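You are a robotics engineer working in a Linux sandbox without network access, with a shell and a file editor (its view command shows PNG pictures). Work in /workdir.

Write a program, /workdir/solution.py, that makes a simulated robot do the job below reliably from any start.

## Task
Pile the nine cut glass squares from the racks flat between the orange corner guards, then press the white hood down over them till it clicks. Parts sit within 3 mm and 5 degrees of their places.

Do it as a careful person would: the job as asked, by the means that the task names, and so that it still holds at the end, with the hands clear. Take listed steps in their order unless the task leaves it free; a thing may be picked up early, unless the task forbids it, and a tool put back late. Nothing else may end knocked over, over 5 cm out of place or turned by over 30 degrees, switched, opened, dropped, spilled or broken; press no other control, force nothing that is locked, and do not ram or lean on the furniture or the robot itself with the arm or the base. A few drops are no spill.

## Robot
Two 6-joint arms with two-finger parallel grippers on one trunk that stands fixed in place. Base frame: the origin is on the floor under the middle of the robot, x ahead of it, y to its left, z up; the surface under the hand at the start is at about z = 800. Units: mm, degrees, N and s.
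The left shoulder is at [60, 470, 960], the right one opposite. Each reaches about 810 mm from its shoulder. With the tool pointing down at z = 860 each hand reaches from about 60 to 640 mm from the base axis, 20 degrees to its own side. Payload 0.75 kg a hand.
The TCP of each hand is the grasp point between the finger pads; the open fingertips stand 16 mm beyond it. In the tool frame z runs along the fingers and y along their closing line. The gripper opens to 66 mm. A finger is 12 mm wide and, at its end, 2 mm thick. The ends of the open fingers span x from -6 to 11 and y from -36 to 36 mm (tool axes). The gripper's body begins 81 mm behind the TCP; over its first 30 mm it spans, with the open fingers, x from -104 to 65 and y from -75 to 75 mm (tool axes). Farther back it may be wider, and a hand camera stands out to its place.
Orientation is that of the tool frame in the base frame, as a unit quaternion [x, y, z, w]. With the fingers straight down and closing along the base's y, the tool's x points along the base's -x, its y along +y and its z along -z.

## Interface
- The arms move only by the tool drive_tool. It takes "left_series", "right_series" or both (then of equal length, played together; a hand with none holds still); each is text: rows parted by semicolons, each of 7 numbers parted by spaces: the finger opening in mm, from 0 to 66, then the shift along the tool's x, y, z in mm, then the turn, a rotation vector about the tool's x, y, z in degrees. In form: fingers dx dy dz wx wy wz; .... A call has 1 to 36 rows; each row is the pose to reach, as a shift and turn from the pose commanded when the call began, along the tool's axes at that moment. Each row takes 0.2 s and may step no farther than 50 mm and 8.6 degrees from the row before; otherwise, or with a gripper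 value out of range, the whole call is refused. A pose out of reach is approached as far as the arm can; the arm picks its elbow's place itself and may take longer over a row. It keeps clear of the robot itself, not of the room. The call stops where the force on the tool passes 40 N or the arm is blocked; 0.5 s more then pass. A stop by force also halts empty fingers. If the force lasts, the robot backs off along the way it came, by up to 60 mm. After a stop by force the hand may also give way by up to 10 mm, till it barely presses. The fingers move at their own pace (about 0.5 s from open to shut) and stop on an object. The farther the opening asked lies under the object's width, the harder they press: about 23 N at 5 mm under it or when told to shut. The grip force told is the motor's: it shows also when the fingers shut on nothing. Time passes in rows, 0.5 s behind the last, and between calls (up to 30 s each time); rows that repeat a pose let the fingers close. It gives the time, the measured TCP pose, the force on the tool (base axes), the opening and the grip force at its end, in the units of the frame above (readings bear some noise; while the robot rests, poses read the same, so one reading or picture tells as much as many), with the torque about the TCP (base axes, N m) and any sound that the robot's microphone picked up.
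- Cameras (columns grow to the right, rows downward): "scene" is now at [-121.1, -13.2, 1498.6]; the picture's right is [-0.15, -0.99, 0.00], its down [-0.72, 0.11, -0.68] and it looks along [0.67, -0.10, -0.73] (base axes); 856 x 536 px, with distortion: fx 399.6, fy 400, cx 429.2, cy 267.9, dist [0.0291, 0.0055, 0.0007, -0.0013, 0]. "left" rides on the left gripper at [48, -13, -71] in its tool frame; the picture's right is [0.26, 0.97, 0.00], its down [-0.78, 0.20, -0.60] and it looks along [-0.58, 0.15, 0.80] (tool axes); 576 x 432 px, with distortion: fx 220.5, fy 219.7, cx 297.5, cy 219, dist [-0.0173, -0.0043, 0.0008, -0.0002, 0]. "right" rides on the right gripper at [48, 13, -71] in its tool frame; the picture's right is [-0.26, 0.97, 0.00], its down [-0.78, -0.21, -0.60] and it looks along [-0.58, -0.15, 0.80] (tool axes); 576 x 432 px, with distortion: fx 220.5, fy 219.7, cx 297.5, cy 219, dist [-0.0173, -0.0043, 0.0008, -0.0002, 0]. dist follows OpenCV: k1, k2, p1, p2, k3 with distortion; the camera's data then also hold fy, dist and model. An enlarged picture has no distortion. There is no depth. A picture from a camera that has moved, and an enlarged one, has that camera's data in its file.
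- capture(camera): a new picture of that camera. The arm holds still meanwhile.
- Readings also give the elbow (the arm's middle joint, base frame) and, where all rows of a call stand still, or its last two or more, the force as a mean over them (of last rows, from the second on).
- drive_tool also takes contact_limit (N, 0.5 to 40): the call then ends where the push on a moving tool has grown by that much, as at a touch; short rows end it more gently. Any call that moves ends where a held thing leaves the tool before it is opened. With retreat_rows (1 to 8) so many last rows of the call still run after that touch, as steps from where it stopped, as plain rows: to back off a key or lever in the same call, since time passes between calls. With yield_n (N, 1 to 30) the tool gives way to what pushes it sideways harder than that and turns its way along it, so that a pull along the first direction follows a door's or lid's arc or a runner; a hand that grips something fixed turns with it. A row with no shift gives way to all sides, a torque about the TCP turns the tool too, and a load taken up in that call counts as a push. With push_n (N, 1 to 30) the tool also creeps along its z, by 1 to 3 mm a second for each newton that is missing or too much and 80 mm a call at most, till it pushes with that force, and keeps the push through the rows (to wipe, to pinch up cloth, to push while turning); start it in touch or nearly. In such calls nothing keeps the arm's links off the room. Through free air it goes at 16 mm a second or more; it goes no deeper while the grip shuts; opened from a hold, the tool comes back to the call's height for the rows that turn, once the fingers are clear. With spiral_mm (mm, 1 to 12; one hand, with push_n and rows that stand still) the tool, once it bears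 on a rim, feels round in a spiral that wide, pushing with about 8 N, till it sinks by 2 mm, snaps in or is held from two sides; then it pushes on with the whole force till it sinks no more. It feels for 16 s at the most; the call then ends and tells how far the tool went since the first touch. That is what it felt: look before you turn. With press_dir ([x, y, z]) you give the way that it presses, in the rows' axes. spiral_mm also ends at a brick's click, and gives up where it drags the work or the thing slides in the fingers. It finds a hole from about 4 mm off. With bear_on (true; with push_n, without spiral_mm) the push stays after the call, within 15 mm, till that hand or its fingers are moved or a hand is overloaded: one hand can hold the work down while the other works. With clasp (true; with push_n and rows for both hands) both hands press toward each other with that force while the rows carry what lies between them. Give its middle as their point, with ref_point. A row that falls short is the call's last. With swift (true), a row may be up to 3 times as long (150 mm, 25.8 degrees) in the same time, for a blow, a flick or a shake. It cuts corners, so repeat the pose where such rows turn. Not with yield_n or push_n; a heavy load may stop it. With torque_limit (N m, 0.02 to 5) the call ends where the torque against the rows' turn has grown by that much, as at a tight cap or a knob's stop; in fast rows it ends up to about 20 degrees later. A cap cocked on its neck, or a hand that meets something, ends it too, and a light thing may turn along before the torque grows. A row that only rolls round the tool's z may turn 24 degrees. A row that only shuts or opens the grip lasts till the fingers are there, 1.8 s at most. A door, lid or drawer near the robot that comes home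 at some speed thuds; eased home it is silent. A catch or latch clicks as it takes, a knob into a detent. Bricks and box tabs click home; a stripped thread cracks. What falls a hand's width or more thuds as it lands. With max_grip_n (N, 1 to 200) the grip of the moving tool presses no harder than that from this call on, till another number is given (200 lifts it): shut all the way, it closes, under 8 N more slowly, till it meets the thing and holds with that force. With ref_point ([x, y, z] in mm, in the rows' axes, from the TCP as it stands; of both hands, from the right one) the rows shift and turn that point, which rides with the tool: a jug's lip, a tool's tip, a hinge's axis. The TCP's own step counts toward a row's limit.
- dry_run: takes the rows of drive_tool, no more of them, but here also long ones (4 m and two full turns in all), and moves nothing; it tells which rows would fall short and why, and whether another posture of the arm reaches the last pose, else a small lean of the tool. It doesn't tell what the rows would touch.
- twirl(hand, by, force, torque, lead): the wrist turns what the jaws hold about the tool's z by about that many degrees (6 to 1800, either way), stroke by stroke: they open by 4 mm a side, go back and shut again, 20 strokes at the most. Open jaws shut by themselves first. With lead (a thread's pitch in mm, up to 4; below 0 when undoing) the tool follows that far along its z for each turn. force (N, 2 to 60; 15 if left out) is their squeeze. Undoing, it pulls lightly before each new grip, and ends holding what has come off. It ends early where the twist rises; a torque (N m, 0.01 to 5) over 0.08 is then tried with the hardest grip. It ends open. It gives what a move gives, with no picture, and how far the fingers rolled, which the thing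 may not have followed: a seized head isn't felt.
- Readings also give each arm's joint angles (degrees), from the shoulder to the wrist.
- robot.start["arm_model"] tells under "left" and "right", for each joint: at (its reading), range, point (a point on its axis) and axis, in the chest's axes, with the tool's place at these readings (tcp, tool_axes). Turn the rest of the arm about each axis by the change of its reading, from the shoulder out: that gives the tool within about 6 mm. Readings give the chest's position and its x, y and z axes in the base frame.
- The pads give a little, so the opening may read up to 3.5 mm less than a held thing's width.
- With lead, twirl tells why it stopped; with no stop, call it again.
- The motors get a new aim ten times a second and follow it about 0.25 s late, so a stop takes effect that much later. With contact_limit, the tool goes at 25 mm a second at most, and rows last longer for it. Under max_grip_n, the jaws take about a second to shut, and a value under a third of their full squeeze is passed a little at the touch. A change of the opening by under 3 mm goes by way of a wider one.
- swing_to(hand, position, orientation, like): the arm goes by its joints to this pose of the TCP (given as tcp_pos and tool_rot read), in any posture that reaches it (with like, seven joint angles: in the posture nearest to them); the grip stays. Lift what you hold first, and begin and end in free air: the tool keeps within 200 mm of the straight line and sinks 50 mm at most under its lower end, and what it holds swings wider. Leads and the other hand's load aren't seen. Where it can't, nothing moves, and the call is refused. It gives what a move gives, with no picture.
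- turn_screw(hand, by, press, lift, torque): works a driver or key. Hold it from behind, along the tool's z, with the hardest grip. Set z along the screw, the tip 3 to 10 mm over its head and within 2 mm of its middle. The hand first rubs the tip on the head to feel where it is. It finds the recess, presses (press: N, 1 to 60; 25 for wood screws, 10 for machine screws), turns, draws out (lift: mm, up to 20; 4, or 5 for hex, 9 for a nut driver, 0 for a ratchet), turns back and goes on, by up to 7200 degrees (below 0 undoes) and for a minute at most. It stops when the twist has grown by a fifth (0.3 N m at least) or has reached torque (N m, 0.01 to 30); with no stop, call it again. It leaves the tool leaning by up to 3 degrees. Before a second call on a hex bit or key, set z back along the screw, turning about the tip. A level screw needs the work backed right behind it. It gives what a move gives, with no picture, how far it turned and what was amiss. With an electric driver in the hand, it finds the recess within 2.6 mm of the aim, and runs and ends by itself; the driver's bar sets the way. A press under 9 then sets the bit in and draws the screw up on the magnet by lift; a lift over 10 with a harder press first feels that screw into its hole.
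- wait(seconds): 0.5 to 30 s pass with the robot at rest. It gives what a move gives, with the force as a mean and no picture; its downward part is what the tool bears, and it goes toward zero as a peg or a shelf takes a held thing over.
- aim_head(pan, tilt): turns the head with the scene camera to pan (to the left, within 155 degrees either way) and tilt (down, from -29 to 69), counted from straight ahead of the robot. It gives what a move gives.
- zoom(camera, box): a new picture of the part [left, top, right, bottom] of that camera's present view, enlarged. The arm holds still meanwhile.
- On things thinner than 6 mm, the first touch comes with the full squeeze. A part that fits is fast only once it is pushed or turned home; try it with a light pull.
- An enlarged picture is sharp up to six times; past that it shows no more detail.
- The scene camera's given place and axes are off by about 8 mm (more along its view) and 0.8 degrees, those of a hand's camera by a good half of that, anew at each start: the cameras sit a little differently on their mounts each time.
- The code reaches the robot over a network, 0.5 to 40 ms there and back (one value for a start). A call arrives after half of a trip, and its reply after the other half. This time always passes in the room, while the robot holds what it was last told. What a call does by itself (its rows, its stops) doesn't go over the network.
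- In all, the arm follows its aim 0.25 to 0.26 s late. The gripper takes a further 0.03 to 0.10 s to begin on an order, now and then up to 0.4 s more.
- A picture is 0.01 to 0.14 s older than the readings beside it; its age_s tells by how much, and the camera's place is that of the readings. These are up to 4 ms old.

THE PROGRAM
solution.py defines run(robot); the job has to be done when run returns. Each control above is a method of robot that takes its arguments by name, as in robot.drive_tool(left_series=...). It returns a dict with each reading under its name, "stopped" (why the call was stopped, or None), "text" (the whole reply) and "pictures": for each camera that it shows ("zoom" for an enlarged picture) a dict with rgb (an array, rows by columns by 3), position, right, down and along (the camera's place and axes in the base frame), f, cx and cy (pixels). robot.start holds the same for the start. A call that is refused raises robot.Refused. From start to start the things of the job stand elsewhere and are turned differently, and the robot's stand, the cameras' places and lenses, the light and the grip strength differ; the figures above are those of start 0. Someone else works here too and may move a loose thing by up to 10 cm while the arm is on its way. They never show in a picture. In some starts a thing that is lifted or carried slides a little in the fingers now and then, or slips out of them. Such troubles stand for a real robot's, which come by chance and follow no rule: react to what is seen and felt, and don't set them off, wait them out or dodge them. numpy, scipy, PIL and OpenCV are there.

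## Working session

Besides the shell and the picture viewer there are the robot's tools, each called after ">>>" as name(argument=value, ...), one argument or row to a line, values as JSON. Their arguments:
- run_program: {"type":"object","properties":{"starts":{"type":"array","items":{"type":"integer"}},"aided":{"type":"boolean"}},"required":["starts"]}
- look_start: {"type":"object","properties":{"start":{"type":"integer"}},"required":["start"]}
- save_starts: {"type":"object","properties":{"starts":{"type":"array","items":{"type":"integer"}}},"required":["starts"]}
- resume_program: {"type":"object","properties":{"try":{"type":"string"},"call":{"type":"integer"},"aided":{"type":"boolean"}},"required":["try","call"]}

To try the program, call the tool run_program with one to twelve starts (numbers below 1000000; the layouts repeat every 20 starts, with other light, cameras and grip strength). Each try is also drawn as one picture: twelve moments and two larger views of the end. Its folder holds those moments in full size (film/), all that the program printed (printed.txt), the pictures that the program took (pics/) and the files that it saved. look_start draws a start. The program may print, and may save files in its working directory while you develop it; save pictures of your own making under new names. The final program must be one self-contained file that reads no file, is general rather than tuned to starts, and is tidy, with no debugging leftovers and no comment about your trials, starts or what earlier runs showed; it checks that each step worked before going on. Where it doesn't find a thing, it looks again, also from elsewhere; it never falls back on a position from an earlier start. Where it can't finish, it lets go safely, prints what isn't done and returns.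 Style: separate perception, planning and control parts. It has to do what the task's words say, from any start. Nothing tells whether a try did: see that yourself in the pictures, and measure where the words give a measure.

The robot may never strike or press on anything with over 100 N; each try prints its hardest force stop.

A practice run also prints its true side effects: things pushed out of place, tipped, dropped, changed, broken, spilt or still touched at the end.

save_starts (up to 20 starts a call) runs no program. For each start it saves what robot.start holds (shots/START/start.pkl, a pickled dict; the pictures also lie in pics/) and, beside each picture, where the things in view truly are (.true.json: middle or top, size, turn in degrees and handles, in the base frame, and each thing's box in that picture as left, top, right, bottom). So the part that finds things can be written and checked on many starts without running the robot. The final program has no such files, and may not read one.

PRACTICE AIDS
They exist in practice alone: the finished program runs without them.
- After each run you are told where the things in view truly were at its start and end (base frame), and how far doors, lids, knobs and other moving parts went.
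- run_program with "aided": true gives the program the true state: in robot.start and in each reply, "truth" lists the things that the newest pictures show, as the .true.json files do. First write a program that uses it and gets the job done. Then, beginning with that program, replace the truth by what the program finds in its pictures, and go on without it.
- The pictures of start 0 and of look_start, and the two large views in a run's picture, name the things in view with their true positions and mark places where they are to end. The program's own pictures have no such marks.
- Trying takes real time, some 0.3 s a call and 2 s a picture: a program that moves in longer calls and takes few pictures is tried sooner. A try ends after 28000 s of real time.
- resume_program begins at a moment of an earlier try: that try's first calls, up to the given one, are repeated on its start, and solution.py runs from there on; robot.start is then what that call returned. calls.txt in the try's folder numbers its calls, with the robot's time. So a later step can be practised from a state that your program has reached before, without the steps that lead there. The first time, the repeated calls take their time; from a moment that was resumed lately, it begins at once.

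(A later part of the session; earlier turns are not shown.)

```bash
cd /workdir && ls && wc -l src/*.py && cat build.sh && cat dev/plain.py && cat dev/wrap.py
```

```text
__pycache__
build.sh
crop.py
dev
fit0.py
mont.py
pics
runs
shots
sol.py
solution.py
src
start0
tab.py
  206 src/a_geometry.py
  554 src/b_perception.py
  328 src/c_planning.py
  715 src/d_control.py
 1803 total
#!/bin/bash
cd /workdir/src
python3 - <<'P'
import glob
open('/workdir/sol.py','w').write('\n\n\n'.join(open(f).read().strip('\n') for f in sorted(glob.glob('[a-z]_*.py')))+'\n')
P
import sys; sys.path.insert(0,'/workdir/dev')
from wrap import *
def run(robot): go(robot)
import sys,time,pickle,traceback,functools,io; sys.path.insert(0,'/workdir'); sys.path.insert(0,'/workdir/dev')
import sol
from sol import *
from util import over,heading
LOG=open('log.txt','w'); N=[0]; FITS=[]
def log(*a): print(*a,file=LOG,flush=True)
def v(x,d=1): return '['+' '.join('%.*f'%(d,a) for a in x)+']'
def wrapped(owner,name,after,before=None):
    f=getattr(owner,name)
    @functools.wraps(f)
    def g(*a,**k):
        c=before(*a,**k) if before else None
        r=f(*a,**k); after(r,c,*a,**k); return r
    setattr(owner,name,g)
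class Spy:
    def __init__(s,r): s._r=r; s.start=r.start; s.Refused=r.Refused; s.n=0; s.truth=r.start.get('truth'); s.time=0
    def __getattr__(s,name):
        f=getattr(s._r,name)
        def g(**k):
            s.n+=1; N[0]=s.n; r=f(**k); s.time=r.get('time',s.time)
            if r.get('truth') and r.get('pictures'): s.truth=r['truth']
            if r.get('stopped'): log(s.n,name,'STOP',r['stopped'])
            for key in r:
                if 'hear' in key: log(s.n,name,key,r[key])
            return r
        return g
def kind(m): return {'finger':m.parts[0].cue==ANY and len(m.parts)==2,'hood':m.parts[0].cue!=GREEN and m.parts[0].solid.corners[:,0].max()>62,'base':m.parts[0].cue==ORANGE,'pane':m.parts[-1].cue==ANY,'pile':len(m.opaque)==8,'rack':True}
def after_best(fit,t,S,*a):
    if sys._getframe(3).f_code.co_name=='scan': return
    name=[k for k,x in kind(S.model).items() if x][0]
    log(N[0],name,v(fit.step),'sup %.2f/%d'%(fit.support,fit.sought.sum()),'z2 %.0f'%S.surprise(fit.step),'prior',v(np.sqrt(np.diag(S.doubt))),'%.1fs'%(time.time()-t))
    cv2.imwrite('o%03d_%s.jpg'%(N[0],name),over(S.picture,S.model,fit.pose))
    FITS.append(dict(n=N[0],name=name,given=S.picture.pose,f=S.picture.focal[0],pose=fit.pose,expected=S.placed(np.zeros(6)),doubt=S.doubt,clear=np.packbits(S.picture.clear),piled=JOB[0].room.piled,support=fit.support))
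wrapped(Search,'best',after_best,lambda *a,**k:time.time())
wrapped(Job,'choose_pane',lambda r,t,*a,**k:log(N[0],'PICK',JOB[0].room.piled,r[0],tuple(r[1]),'%.1fs'%(time.time()-t)),lambda *a,**k:time.time())
wrapped(sol,'plan_lay',lambda r,t,*a,**k:log(N[0],'LAY',r))
wrapped(sol,'plan_hood',lambda r,t,*a,**k:log(N[0],'COVER',r))
def said(*a): log(N[0],'SAID',*a); print(N[0],*a)
sol.print=said
def after_load(r,old,job,*a,**k):
    arm=job.arm; log(N[0],'held change',v(to_step(inverse(old)@arm.load.held)),'in base',v(apply(inverse(job.room.base@turn('z',getattr(job.cover or job.lay,'side',0)))@arm.pose@arm.load.held,[(-54.5,0,109),(54.5,0,109)] if not job.cover else [(0,0,0)]).ravel()))
def true_error(r,old,job,*a,**k):
    arm=job.arm; T=job.robot.truth or []; hood=job.room.hood_is=='carried'
    mid=apply(arm.pose@arm.load.held,(0,0,46) if hood else (0,0,54.5))
    b=[t for t in T if 'base' in t['name']]; c=[t for t in T if ('hood' if hood else 'cut glass') in t['name']]
    if b and c:
        c=min(c,key=lambda t:np.linalg.norm(t['centre']-mid)); side=turn('z',getattr(job.cover or job.lay,'side',0))
        yaw=b[0]['yaw']+90*round((heading(job.room.base)-b[0]['yaw'])/90)
        B=shift(*b[0]['centre'][:2],809)@turn('z',yaw)@side
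        log(N[0],'TRUE-believed',v(apply(inverse(B),c['centre'])-apply(inverse(job.room.base@side),mid)),'base at',b[0]['centre'],b[0]['yaw'],'depth %.0f'%(0 if hood else grip_depth(arm.load.held)))
wrapped(Job,'check_load',true_error)
wrapped(Job,'reseat_pane',lambda *a:0,lambda *a:said('reseating'))
wrapped(Job,'take_stock',lambda r,c,job:log(N[0],'stock',job.room.piled,job.room.slots))
wrapped(Job,'check_load',after_load,lambda job,*a,**k:job.arm.load.held)
wrapped(Arm,'settle',lambda r,n,arm,goal,points,tol,*a,**k:log(N[0],'settle',N[0]-n,'moves, miss %.1f'%r),lambda *a,**k:N[0])
wrapped(Arm,'through',lambda r,n,arm,tools,speed,free=True:free or log(N[0],'contact move, off',v(arm.pose[:3,3]-tools[-1][:3,3]),'%.1f deg'%gap(arm.pose,tools[-1])[1],'op',arm.opening,arm.reply[arm.hand+'_finger_force']))
wrapped(Arm,'grip',lambda r,n,arm,o:log(N[0],'grip',o,arm.opening))
MOVES=[]
def after_push(r,c,arm,rows,free):
    MOVES.append(dict(n=N[0],hand=arm.hand,start=c[0],lags=c[1],goal=rows[-1],end=arm.joints,offsets=arm.offsets.copy(),free=free,load=JOB[0].room.hood_is if arm.load else None,rows=rows,force=arm.reply[arm.hand+'_contact_force']))
wrapped(Arm,'push_through',after_push,lambda arm,*a:(arm.joints,arm.lags.copy()))
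JOB=[None]; _init=Job.__init__
def init(s,robot): JOB[0]=s; s.robot=robot; _init(s,robot)
Job.__init__=init
class Saver(pickle.Pickler):
    def persistent_id(s,o):
        if isinstance(o,Spy): return 'robot'
        if isinstance(o,type) and o.__name__=='Refused': return 'refused'
        if isinstance(o,np.ndarray) and o.size>1e5: return 'big'
def snapshot(job,*a):
    with open('state_%03d_%s.pkl'%(N[0],job.step.__name__),'wb') as f: Saver(f).dump(job)
for name in ('take_pane','lay_pane','check_pile','take_hood','set_hood','press_hood','check_hood'): wrapped(Job,name,lambda *a,**k:None,snapshot)
def restore(robot,run,n):
    import glob
    u=pickle.Unpickler(open(glob.glob('/workdir/runs/%s/state_%03d_*'%(run,n))[0],'rb')); u.persistent_load=lambda k:robot if k=='robot' else getattr(robot,'Refused',None) if k=='refused' else None
    JOB[0]=u.load(); robot.n=N[0]=n; return JOB[0]
def go(robot,fn=None):
    try: (fn or sol.run)(Spy(robot))
    except Exception as e: log(traceback.format_exc()[-900:]); print('crashed',repr(e))
    for k in JOB[0].belief.groups: log(k,v(JOB[0].belief[k]))
    pickle.dump(FITS,open('fits.pkl','wb')); pickle.dump(MOVES,open('moves.pkl','wb'))
```

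```bash
cd /workdir && cat src/a_geometry.py
```

```text
"""Pile nine glass squares between the corner guards and press the hood over them.

The file has four parts: shapes and dimensions, perception, planning, control.
Lengths are in mm and angles in degrees; a pose is a 4 x 4 matrix.
"""
import itertools
from collections import namedtuple

import cv2
import numpy as np
from scipy.spatial import ConvexHull
from scipy.spatial.transform import Rotation

# =============================================================================
# Shapes and dimensions
# =============================================================================

UP = np.array([0.0, 0.0, 1.0])


def pose(rotation=None, position=(0, 0, 0)):
    matrix = np.eye(4)
    if rotation is not None:
        matrix[:3, :3] = rotation
    matrix[:3, 3] = position
    return matrix


def shift(x=0.0, y=0.0, z=0.0):
    return pose(position=(x, y, z))


def turn(axis, angle):
    """The pose (or poses) that turn by an angle about the axis 'x', 'y' or 'z'."""
    i, j = {"x": (1, 2), "y": (2, 0), "z": (0, 1)}[axis]
    c, s = np.cos(np.radians(angle)), np.sin(np.radians(angle))
    matrix = np.tile(np.eye(4), (*np.shape(angle), 1, 1))
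    matrix[..., i, i], matrix[..., i, j], matrix[..., j, i], matrix[..., j, j] = c, -s, s, c
    return matrix


def inverse(matrix):
    rotation = matrix[:3, :3].T
    return pose(rotation, -rotation @ matrix[:3, 3])


def apply(matrix, points):
    return np.asarray(points, float) @ matrix[:3, :3].T + matrix[:3, 3]


def to_step(matrix):
    """A pose as six numbers: the shift and the rotation vector."""
    return np.r_[matrix[:3, 3], Rotation.from_matrix(matrix[:3, :3]).as_rotvec(degrees=True)]


def from_step(step):
    step = np.asarray(step, float)
    return pose(Rotation.from_rotvec(step[3:], degrees=True).as_matrix(), step[:3])


def gap(a, b):
    """Distance and angle between two poses."""
    step = to_step(inverse(a) @ b)
    return np.linalg.norm(step[:3]), np.linalg.norm(step[3:])


def tool_reading(reply, hand):
    return pose(Rotation.from_quat(reply[hand + "_tool_rot"]).as_matrix(), reply[hand + "_tcp_pos"])


def unit(vectors):
    return vectors / (np.linalg.norm(vectors, axis=-1, keepdims=True) + 1e-12)


def line(start, end, count=12):
    """Poses on the straight way from one pose to another, without the first."""
    spin = Rotation.from_matrix(start[:3, :3].T @ end[:3, :3]).as_rotvec()
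    return np.array([pose(start[:3, :3] @ Rotation.from_rotvec(share * spin).as_matrix(),
                          start[:3, 3] + share * (end[:3, 3] - start[:3, 3]))
                     for share in np.arange(1, count + 1) / count])


class Solid:
    """A convex body, given by its corners."""

    def __init__(self, corners):
        self.corners = np.asarray(corners, float)
        hull = ConvexHull(self.corners)
        self.planes = hull.equations
        edges = [(*np.delete(hull.simplices[face], k), face, other)
                 for face, others in enumerate(hull.neighbors) for k, other in enumerate(others)
                 if face < other and self.planes[face, :3] @ self.planes[other, :3] < 0.999]
        self.edges = np.array(edges)

    def moved(self, placed):
        return Solid(apply(placed, self.corners))

    def seen_edges(self, eye, creases):
        """The end points of the outline as seen from the eye, with the creases within it if asked."""
        front = self.planes[:, :3] @ eye + self.planes[:, 3] > 0
        a, b = front[self.edges[:, 2]], front[self.edges[:, 3]]
        return self.corners[self.edges[(a | b) if creases else (a != b), :2]]

    def along_edges(self, spacing):
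        """The corners, and points between them on every edge."""
        ends = self.corners[self.edges[:, :2]]
        return np.vstack([self.corners] + [np.linspace(a, b, int(np.linalg.norm(b - a) / spacing) + 2)[1:-1]
                                           for a, b in ends])

    def meets(self, eye, points, reach):
        """Whether the rays from the eye meet the body within reach times their way to the points."""
        rate = (points - eye) @ self.planes[:, :3].T
        cross = -(self.planes[:, :3] @ eye + self.planes[:, 3]) / np.where(rate == 0, 1e-9, rate)
        enter = np.where(rate < 0, cross, 0).max(axis=1)
        leave = np.where(rate >= 0, cross, reach).min(axis=1)
        return enter < np.minimum(leave, reach)


def box(x, y, z):
    return Solid(list(itertools.product(x, y, z)))


def both(half):
    return -half, half


BOARD_Z = 809.0

# A pane's frame: origin in the middle of its upper edge face, x along that edge, z down the pane.
PANE_SIDE, PANE_THICK, PANE_COUNT = 109.0, 5.0, 9
ARRIS = 0.75                                        # the bevel round its green edge faces
LOWER_CORNERS = [(x, 0, PANE_SIDE) for x in both(PANE_SIDE / 2)]
FLAT = pose([[0, 0, 1], [1, 0, 0], [0, 1, 0]])      # a pane on its back, its upper edge toward -x

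# The board's frame: origin in the middle of its top, x away from the robot, z up.
PANE_TOP, RACK_TOP = 117.0, 28.0
RACKS = {"left": [(x, 200.0) for x in (-90.0, -54.0, -18.0, 18.0, 54.0, 90.0)],
         "right": [(x, -200.0) for x in (-116.0, -80.0, -44.0)]}
ALL_SLOTS = RACKS["left"] + RACKS["right"]

# The base's frame: origin in the middle of its underside, z up.
PLINTH_HALF, PLINTH_TOP = 71.0, 32.0
GUARD_FOOT, GUARD_TOP = 42.5, 98.0
GUARD_INNER, GUARD_OUTER, GUARD_END = 56.0, 60.0, 41.3
PAD_TOP = 45.0

# The hood's frame: origin in the middle of its rim, z up.
HOOD_HALF, HOOD_TOP, KNOB_TOP, KNOB_RADIUS = 63.5, 69.5, 91.5, 15.0
STRIPE = (22.0, 34.0)

# The tool's frame: origin at the TCP, z along the fingers, y along their closing line.
FINGER_TIP, FINGER_MIDDLE, WIDE_OPEN = 16.0, 2.0, 66.0
# Sections through a finger: z, the span in x, and the span outward from half the opening.
FINGER_WEDGE = ((FINGER_TIP, (-2.0, 7.9), (0.0, 1.4)), (-30.0, (-17.3, 17.3), (3.9, 20.6)))
FINGER_ROOT = ((-30.0, (-17.3, 19.0), (3.9, 21.0)), (-42.0, (-21.0, 27.0), (5.0, 25.0)),
               (-55.0, (-24.0, 29.0), (6.0, 27.0)), (-81.0, (-20.0, 22.0), (6.0, 28.0)))

GRIPPER_BODY = (((-22, 36), both(75), (-111, -81)), ((-104, -22), both(25), (-125, -81)),
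                ((32, 65), both(30), (-100, -71)))


class Kinematics:
    """One arm's six joints: waist, shoulder, elbow, forearm roll, wrist pitch and wrist roll."""

    MOVING = [0, 1, 3, 4, 5, 6]

    def __init__(self, start, hand):
        model = start["arm_model"][hand]
        shoulder, elbow, wrist = np.array(model["point"], float)[[1, 3, 5]]
        self.root = pose(np.transpose(start["chest axes"]), start["chest position"]) @ shift(*shoulder)
        self.sense = model["axis"][0][2]
        self.upper, self.fore = np.linalg.norm(elbow - shoulder), np.linalg.norm(wrist - elbow)
        self.hand = np.linalg.norm(model["tcp"] - wrist)
        self.crook = np.degrees(np.arccos((elbow - shoulder)[2] / self.upper)) - model["at"][1]
        self.limits = np.array(model["range"], float)[self.MOVING]

    def links(self, joints):
        """The poses of the forearm (at the wrist) and of the tool."""
        q = np.moveaxis(np.asarray(joints, float), -1, 0)
        forearm = (self.root @ turn("z", self.sense * q[0]) @ turn("y", q[1] + self.crook) @ shift(z=self.upper)
                   @ turn("y", q[2] - self.crook) @ shift(z=self.fore) @ turn("z", self.sense * q[3]))
        return forearm, forearm @ turn("y", q[4]) @ turn("z", self.sense * q[5]) @ shift(z=self.hand)

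    def tool(self, joints):
        return self.links(joints)[1]

    def solve(self, tools):
        """The joints for these poses, with the elbow up and the wrist unflipped; beyond reach, at full stretch."""
        local = inverse(self.root) @ np.asarray(tools) @ shift(z=-self.hand)
        x, y, z = np.moveaxis(local[..., :3, 3], -1, 0)
        far = np.sqrt(x * x + y * y + z * z)
        angle = lambda cosine: np.degrees(np.arccos(np.clip(cosine, -1, 1)))
        lift = angle((self.upper ** 2 + far ** 2 - self.fore ** 2) / (2 * self.upper * far))
        bend = angle((far ** 2 - self.upper ** 2 - self.fore ** 2) / (2 * self.upper * self.fore))
        waist, lean = np.degrees(np.arctan2(y, x)), np.degrees(np.arctan2(np.hypot(x, y), z)) - lift
        wrist = turn("y", -lean - bend) @ turn("z", -waist) @ local
        roll = np.degrees(np.arctan2(wrist[..., 1, 2], wrist[..., 0, 2]))
        spin = np.degrees(np.arctan2(wrist[..., 2, 1], -wrist[..., 2, 0]))
        return np.stack([self.sense * waist, lean - self.crook, bend + self.crook,
                         self.sense * roll, angle(wrist[..., 2, 2]), self.sense * spin], axis=-1)

    def slack(self, joints):
        """How far these postures keep from the joints' limits, full stretch and a straight wrist."""
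        joints = np.asarray(joints)
        to_limits = np.minimum(joints - self.limits[:, 0], self.limits[:, 1] - joints).min(axis=-1)
        return np.minimum(to_limits, np.minimum(0.5 * (joints[..., 2] - self.crook - 10), joints[..., 4] - 12))
```

```bash
cd /workdir && cat src/c_planning.py
```

```text
# =============================================================================
# Planning
# =============================================================================

def gripper_points(opening):
    solids = [solid for side in (-1, 1) for solid in finger_bodies(side, opening)]
    return np.vstack([solid.along_edges(25) for solid in solids + [box(*spans) for spans in GRIPPER_BODY]])


def carrying(solid, held, opening):
    """Points on the gripper and on what it holds, in the tool's frame."""
    return np.vstack([gripper_points(opening), apply(held, solid.along_edges(25))])


class Room:
    """Where the things are believed to stand, and how far the job has got."""

    def __init__(self, belief):
        self.belief = belief
        self.racked = {rack: list(slots) for rack, slots in RACKS.items()}
        self.piled = 0
        self.hood_is = "aside"      # then "carried", then "on"
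        self.failed = []            # plans that went wrong

    board = property(lambda self: self.belief.place("board"))
    base = property(lambda self: self.belief.place("base"))
    hood = property(lambda self: self.base @ shift(z=PLINTH_TOP) if self.hood_is == "on" else self.belief.place("hood"))

    slots = property(lambda self: [slot for rack in self.racked.values() for slot in rack])
    free_slots = property(lambda self: [slot for slot in ALL_SLOTS if slot not in self.slots])

    def restock(self, filled):
        self.racked = {rack: [slot for slot in slots if slot in (*self.slots, filled)] for rack, slots in RACKS.items()}

    def dislike(self, plan):
        return 12 * self.failed.count(plan)

    def obstacles(self):
        """Boxes by name, each as a pose and its spans."""
        found = {"table": (np.eye(4), both(2000), both(2000), (0, BOARD_Z)),
                 "stock": (self.board, (172, 400), (150, 400), (0, 172)),
                 "leaflet": (self.board @ shift(178) @ turn("y", 22), (0, 200), (-320, 220), (0, 290)),
                 "plinth": (self.base, both(PLINTH_HALF), both(PLINTH_HALF), (0, PLINTH_TOP)),
                 "pile": (self.base, both(GUARD_OUTER), both(GUARD_OUTER), (0, pile_top(self.piled)))}
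        for angle in (0, 90, 180, 270):
            found["guard", angle] = (self.base @ turn("z", angle), (GUARD_END, GUARD_OUTER),
                                     (GUARD_END, GUARD_OUTER), (0, GUARD_TOP))
        if self.hood_is != "carried":
            found["hood"] = (self.hood, both(HOOD_HALF), both(HOOD_HALF), (0, HOOD_TOP))
            found["knob"] = (self.hood, both(KNOB_RADIUS), both(KNOB_RADIUS), (0, KNOB_TOP))
        for rack, slots in RACKS.items():
            (first, y), (last, _) = slots[0], slots[-1]
            found["rack", rack] = (self.board, (first - 25, last + 25), (y - 60, y + 60), (0, RACK_TOP))
        for slot in self.slots:
            found["pane", slot] = (self.board @ shift(*slot), both(PANE_THICK / 2), both(PANE_SIDE / 2), (0, PANE_TOP))
        return found

    def clearance(self, kinematics, joints, points, skip=()):
        """The least gap of the arm, and of these points on its tool, to the things not skipped."""
        forearm, tool = kinematics.links(joints)
        place = lambda poses, local: local @ np.swapaxes(poses[..., :3, :3], -1, -2) + poses[..., None, :3, 3]
        balls = [place(tool, np.outer((-135, -170), UP)), place(forearm, np.outer(-np.arange(0, 301, 50), UP))]
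        centres = np.concatenate([place(tool, points), *balls], axis=-2)
        radii = np.r_[np.zeros(len(points)), np.full(centres.shape[-2] - len(points), 45.0)]
        return self.least_gap(centres, radii, skip)

    def least_gap(self, centres, radii, skip):
        least = np.inf
        for name, (placed, *spans) in self.obstacles().items():
            if name in skip or name[0] in skip:
                continue
            low, high = np.transpose(spans)
            beyond = np.abs(apply(inverse(placed), centres) - (low + high) / 2) - (high - low) / 2
            gaps = np.linalg.norm(np.maximum(beyond, 0), axis=-1) + np.minimum(beyond.max(axis=-1), 0)
            least = np.minimum(least, (gaps - radii).min(axis=-1))
        return least

    def free_places(self, shoulders):
        """Where else the hood can stand on the board, the handiest for both arms first."""
        places = [self.board @ shift(x, y) for x in (-72, 0, 72) for y in range(-200, 201, 20)]
        edges = hood_body().along_edges(10)
        free = [place for place in places if self.least_gap(apply(place, edges), 0, ("table", "hood", "knob")) > 12]
        return sorted(free, key=lambda place: np.linalg.norm(shoulders - place[:3, 3], axis=1).max())


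def plan_route(room, kinematics, start, goal, points, margin=25.0):
    """Postures from one to another through free air: directly, or by way of a third. None if there is no way."""
    needed = min(margin, room.clearance(kinematics, np.array([start, goal]), points).min() - 2)
    slack = min(3, kinematics.slack(start), max(kinematics.slack(goal), 0)) - 0.01
    random = np.random.default_rng(0)
    share = np.linspace(0, 1, 25)[:, None]
    for spread in np.r_[0, np.linspace(3, 40, 200)]:
        bulge = spread * random.normal(size=6) * (0.5, 1, 1, 1, 1, 0.5)
        route = start + share * (goal - start) + 4 * share * (1 - share) * bulge
        if kinematics.slack(route).min() >= slack and room.clearance(kinematics, route, points).min() >= needed:
            return route
    return None


def pane_leaning(tilt, height, gap=0.0):
    """A pane in the base's frame that leans back from the guards at +x, its lowest edge at this height."""
    ahead = GUARD_INNER - PANE_THICK * np.sin(np.radians(tilt)) - gap
    return shift(ahead, 0, height) @ turn("y", tilt) @ FLAT @ shift(0, PANE_THICK / 2, -PANE_SIDE)


def grip_depth(held):
    """How far the fingertips reach down a pane that has this pose in the tool's frame."""
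    return apply(inverse(held), [(x, 0, FINGER_TIP) for x in FINGER_WEDGE[0][1]])[:, 2].max()


class Pick(namedtuple("Pick", "slot flip lean drift")):
    """A pinch on a pane's upper edge. The tool leans in the pane's plane, and drifts to the robot as it lifts."""

    OPENING, DEPTH = 24.0, 20.0

    @property
    def held(self):
        """The pane in the tool's frame."""
        leaning = turn("y", -self.lean)
        return leaning @ shift(z=grip_depth(leaning) - self.DEPTH)

    def way(self, board):
        """The pane's poses from its slot to above the rack."""
        return np.array([board @ shift(-self.drift * share, 0, height) @ pane_in_slot(self.slot) @ turn("z", self.flip)
                         for share, height in ((0, 0), (0, 40), (0.5, 95), (1, 150))])

    def tool(self, board, back=0.0):
        return self.way(board)[0] @ inverse(self.held) @ shift(z=-back)

    def key_poses(self, board):
        return np.array([self.tool(board, 110), self.tool(board, 50), *self.way(board) @ inverse(self.held)])


class Lay(namedtuple("Lay", "side flip tilt")):
    """A pane is stood against the two far guards, let go, and eased down on the lower finger.

    The poses are the tool's, for a base at this pose and a pane that lies at held in the tool's frame.
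    """

    ABOVE, ENTRY = 140.0, GUARD_TOP + 8      # heights of the pane's lowest edge on the way in
    GAP = 7.0                                # it keeps off the far guards as it goes down, or it would wedge
    SLIDE = 5.0                              # its upper edge slides this far down the finger as the jaws open

    def release_depth(self, floor):
        """The grip's depth that leaves the pane's edge below the guards' tops when the fingertip is on the floor."""
        return min(self.SLIDE + (GUARD_TOP - 6 - floor) / np.sin(np.radians(self.tilt)), Pick.DEPTH)

    def around(self, base, held, pane):
        return base @ turn("z", self.side) @ pane @ turn("z", self.flip) @ inverse(held)

    def holding(self, base, held, height, gap):
        return self.around(base, held, pane_leaning(self.tilt, height, gap))

    def viewing(self, base, held, camera):
        """A pose from which the camera at this place on the tool sees all four guards beside the pane."""
        below = -1 if self.flip == 0 else 1
        spot = (-10, 80 * below, 190) if below * camera[1] > 0 else (12, 108 * below, 190)
        tool = self.holding(base, held, 0, 0)
        tool = shift(*(apply(base, (0, 0, 70)) - apply(tool, spot))) @ tool
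        lowest = apply(inverse(base) @ tool @ held, (0, 0, PANE_SIDE))[2]
        return shift(z=shortfall(lowest, self.ABOVE + 10)) @ tool

    def reaching(self, base, held, places):
        """With the jaws wide open: the lower fingertip at these places, each given ahead of the middle and up."""
        to_pane = turn("y", self.tilt) @ FLAT @ shift(0, WIDE_OPEN / 2, -grip_depth(held))
        return np.array([self.around(base, held, shift(x, 0, z) @ to_pane) for x, z in places])

    def lowering(self, base, held, floor):
        """Down along the arc of the pane's near edge, till the fingertip is on the floor.

        On a high pile the finger also pushes the pane up to the far guards, or it would land on the near ones.
        """
        tilt = np.radians(self.tilt)
        to_tip = max(grip_depth(held) - self.SLIDE, 4) * np.array([np.cos(tilt), -np.sin(tilt)])
        opened = tilt - np.arcsin((WIDE_OPEN - PANE_THICK) / 2 / PANE_SIDE)
        angles = np.linspace(opened, np.arcsin(-to_tip[1] / PANE_SIDE), 12)
        gaps = np.linspace(2, np.interp(GUARD_TOP - floor, (13, 33), (-2, 2)), len(angles))
        edges = [apply(pane_leaning(angle, floor, gap), (0, -PANE_THICK / 2, 0))[::2]
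                 for angle, gap in zip(np.degrees(angles), gaps)]
        return self.reaching(base, held, edges + to_tip)

    def leaving(self, base, held, floor):
        """Out from under the pane, and up. By a high pile the finger dips too, so that no pane can ride out on it."""
        out, low = (-82, GUARD_TOP - 23) if floor > GUARD_TOP - 20 else (-64, floor)
        return self.reaching(base, held, [(-GUARD_INNER - 1, floor), (-64, low), (out, low), (out, low + 90)])

    def reseating(self, base, held, floor):
        """Under the edge of a pane that lies on the near guards, forward with it, and down."""
        under, ahead = GUARD_TOP - 5, -52 + 5 / np.tan(np.radians(self.tilt))
        return self.reaching(base, held, [(-82, under + 60), (-82, under), (ahead, under), (ahead, floor)])

    def key_poses(self, base, held, floor, camera):
        way_in = (self.ABOVE, self.GAP), (self.ENTRY, self.GAP), (floor, 0)
        shut = [self.holding(base, held, height, gap) for height, gap in way_in]
        return np.array([self.viewing(base, held, camera), *shut, *self.lowering(base, held, floor)[[5, -1]],
                         *self.leaving(base, held, floor)[2:]])


def shortfall(value, wanted):
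    return max(wanted - value, 0.0)


def rate_picks(room, kinematics, slot):
    """The feasible pinches on a pane, each with its cost and its last posture."""
    fingers = gripper_points(Pick.OPENING)
    for flip, lean, drift in itertools.product((0, 180), (0, -15, 15, -30, 30, -45, 45), (0, 70)):
        pick = Pick(slot, flip, lean, drift)
        joints = kinematics.solve(pick.key_poses(room.board))
        slack = kinematics.slack(joints).min()
        if slack < 2 or np.abs(np.diff(joints, axis=0)).max() > 60:
            continue
        skip, laden = [("pane", slot)], carrying(pane_body(), pick.held, PANE_THICK)
        clearance = min(room.clearance(kinematics, joints[:3], fingers, skip).min(),
                        room.clearance(kinematics, joints[3:], laden, skip).min())
        if clearance > 4:
            cost = 2 * shortfall(slack, 16) + abs(lean) / 3 + drift / 35 + 2 * shortfall(clearance, 10)
            yield cost + room.dislike(pick), pick, joints[-1]


def rate_lays(room, kinematics, held, camera):
    """The feasible ways to lay a pane that is held so, each with its cost and its first posture."""
    shut, wide = carrying(pane_body(), held, PANE_THICK), gripper_points(WIDE_OPEN)
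    for side, flip, tilt in itertools.product((0, 90, 180, 270), (0, 180), (26, 32, 38, 45, 52, 60, 66, 72)):
        lay = Lay(side, flip, tilt)
        joints = kinematics.solve(lay.key_poses(room.base, held, pile_top(room.piled), camera))
        slack = kinematics.slack(joints).min()
        if slack < 2 or np.abs(np.diff(joints, axis=0)).max() > 60:
            continue
        clearance = min(room.clearance(kinematics, joints[:4], shut, ("plinth", "pile", "guard")).min(),
                        room.clearance(kinematics, joints[3:], wide, ("plinth", "pile")).min())
        if clearance > 6:
            cost = 2 * shortfall(slack, 16) + abs(tilt - 60) / 3 + 1.5 * shortfall(clearance, 18)
            yield cost + room.dislike(lay), lay, joints[0]


def plan_lay(room, kinematics, camera, held, joints):
    """The best way to lay a pane that is held so, from this posture; None if there is none."""
    plans = [(cost + np.abs(above - joints).max() / 40, lay)
             for cost, lay, above in rate_lays(room, kinematics, held, camera)]
    return min(plans)[1] if plans else None


def plan_pane(room, kinematics, camera, slot):
    """The best pick and lay of one pane by one arm, with their cost; None if there is none."""
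    lays, plans = {}, []
    for cost, pick, lifted in rate_picks(room, kinematics, slot):
        if pick.lean not in lays:
            lays[pick.lean] = list(rate_lays(room, kinematics, pick.held, camera))
        plans += [(cost + more + np.abs(above - lifted).max() / 40, pick, lay) for more, lay, above in lays[pick.lean]]
    return min(plans, default=None)


def plan_return(room, kinematics, held, joints, slots):
    """The best way into one of these slots for a pane that is held so, from this posture; None if there is none."""
    points, plans = carrying(pane_body(), held, PANE_THICK), []
    for slot, flip, drift in itertools.product(slots, (0, 180), (0, 70)):
        pick = Pick(slot, flip, 0, drift)
        way = kinematics.solve(pick.way(room.board) @ inverse(held))
        slack = kinematics.slack(way).min()
        if slack < 2 or np.abs(np.diff(way, axis=0)).max() > 60:
            continue
        if room.clearance(kinematics, way, points, ["rack"]).min() > 6:
            plans.append((2 * shortfall(slack, 16) + drift / 35 + np.abs(way[-1] - joints).max() / 40, pick))
    return min(plans)[1] if plans else None


class Cover(namedtuple("Cover", "yaw tilt side")):
    """A grip on the hood's knob, and the turn with which the hood goes on the base."""

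    ABOVE, ENTRY = GUARD_TOP + 30, GUARD_TOP + 8      # heights of the rim on the way in

    @staticmethod
    def ways_aside(base):
        """Shifts to try in turn, till the hood is not held up on the guards."""
        return [(0, 0, 0), *itertools.product(both(2.5), both(2.5), [0])] @ base[:3, :3].T

    @property
    def held(self):
        """The hood in the tool's frame; the fingertips keep just above its top."""
        tips = FINGER_TIP * np.cos(np.radians(self.tilt)) + 8 * abs(np.sin(np.radians(self.tilt)))
        return shift(FINGER_MIDDLE) @ turn("y", 180 - self.tilt) @ turn("z", -self.yaw) @ shift(z=-HOOD_TOP - 3 - tips)

    def tool(self, hood, up=0.0, back=0.0):
        return hood @ shift(z=up) @ inverse(self.held) @ shift(z=-back)

    def way(self, place):
        """The hood's poses from a place to above it."""
        return np.array([place @ shift(z=up) for up in (0, 20, self.ABOVE)])

    def holding(self, base, held, height):
        return base @ turn("z", self.side) @ shift(z=height) @ inverse(held)

    def viewing(self, placed):
        """A pose from which the camera sees all of the hood or the base, clear of the fingers."""
        return self.tool(placed, 20, 70)

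    def taking(self, hood):
        return np.array([self.viewing(hood), self.tool(hood, 15, 25), self.tool(hood), self.tool(hood, self.ABOVE)])

    def setting(self, base):
        hood = base @ turn("z", self.side)
        return np.array([self.viewing(hood @ shift(z=20)), self.tool(hood, self.ABOVE), self.tool(hood, PLINTH_TOP),
                         self.tool(hood, PLINTH_TOP - 30)])


def plan_hood(room, kinematics, place):
    """The best way for one arm to put the hood on the base, or at a place if one is given; None if there is none.

    A tool that tilts far back brings its camera down to the hood's top, where it sees little of the hood.
    """
    tilts = (0, -15, 15, -30, 30, -40, 40, -50, 50, 55, -60, 60, 65)
    covers = [Cover(*choice) for choice in itertools.product(range(0, 360, 15), tilts, (0, 90, 180, 270))]
    hood, base = room.hood, room.base
    ending = lambda cover: cover.setting(base) if place is None else cover.taking(place @ turn("z", cover.side))[::-1]
    joints = kinematics.solve([np.vstack([cover.taking(hood), ending(cover)]) for cover in covers])
    slack = kinematics.slack(joints).min(axis=1)
    turns = np.abs(np.diff(joints, axis=1)).max(axis=(1, 2))
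    plans, gripper = [], gripper_points(WIDE_OPEN)
    for k in np.flatnonzero((slack > 2) & (turns < 120)):
        cover = covers[k]
        cost = 2 * shortfall(slack[k], 16) + turns[k] / 40 + room.dislike(cover)
        cost += abs(cover.tilt) / 2 + shortfall(cover.tilt, -45)
        if not plans or cost < min(plans)[0]:
            clearance = min(room.clearance(kinematics, joints[k, :-1], gripper, ("hood", "knob")).min(),
                            room.clearance(kinematics, joints[k, 2], gripper[gripper[:, 2] < -60]))
            if clearance > 6:
                plans.append((cost + shortfall(clearance, 18), cover))
    return min(plans, default=None)
```

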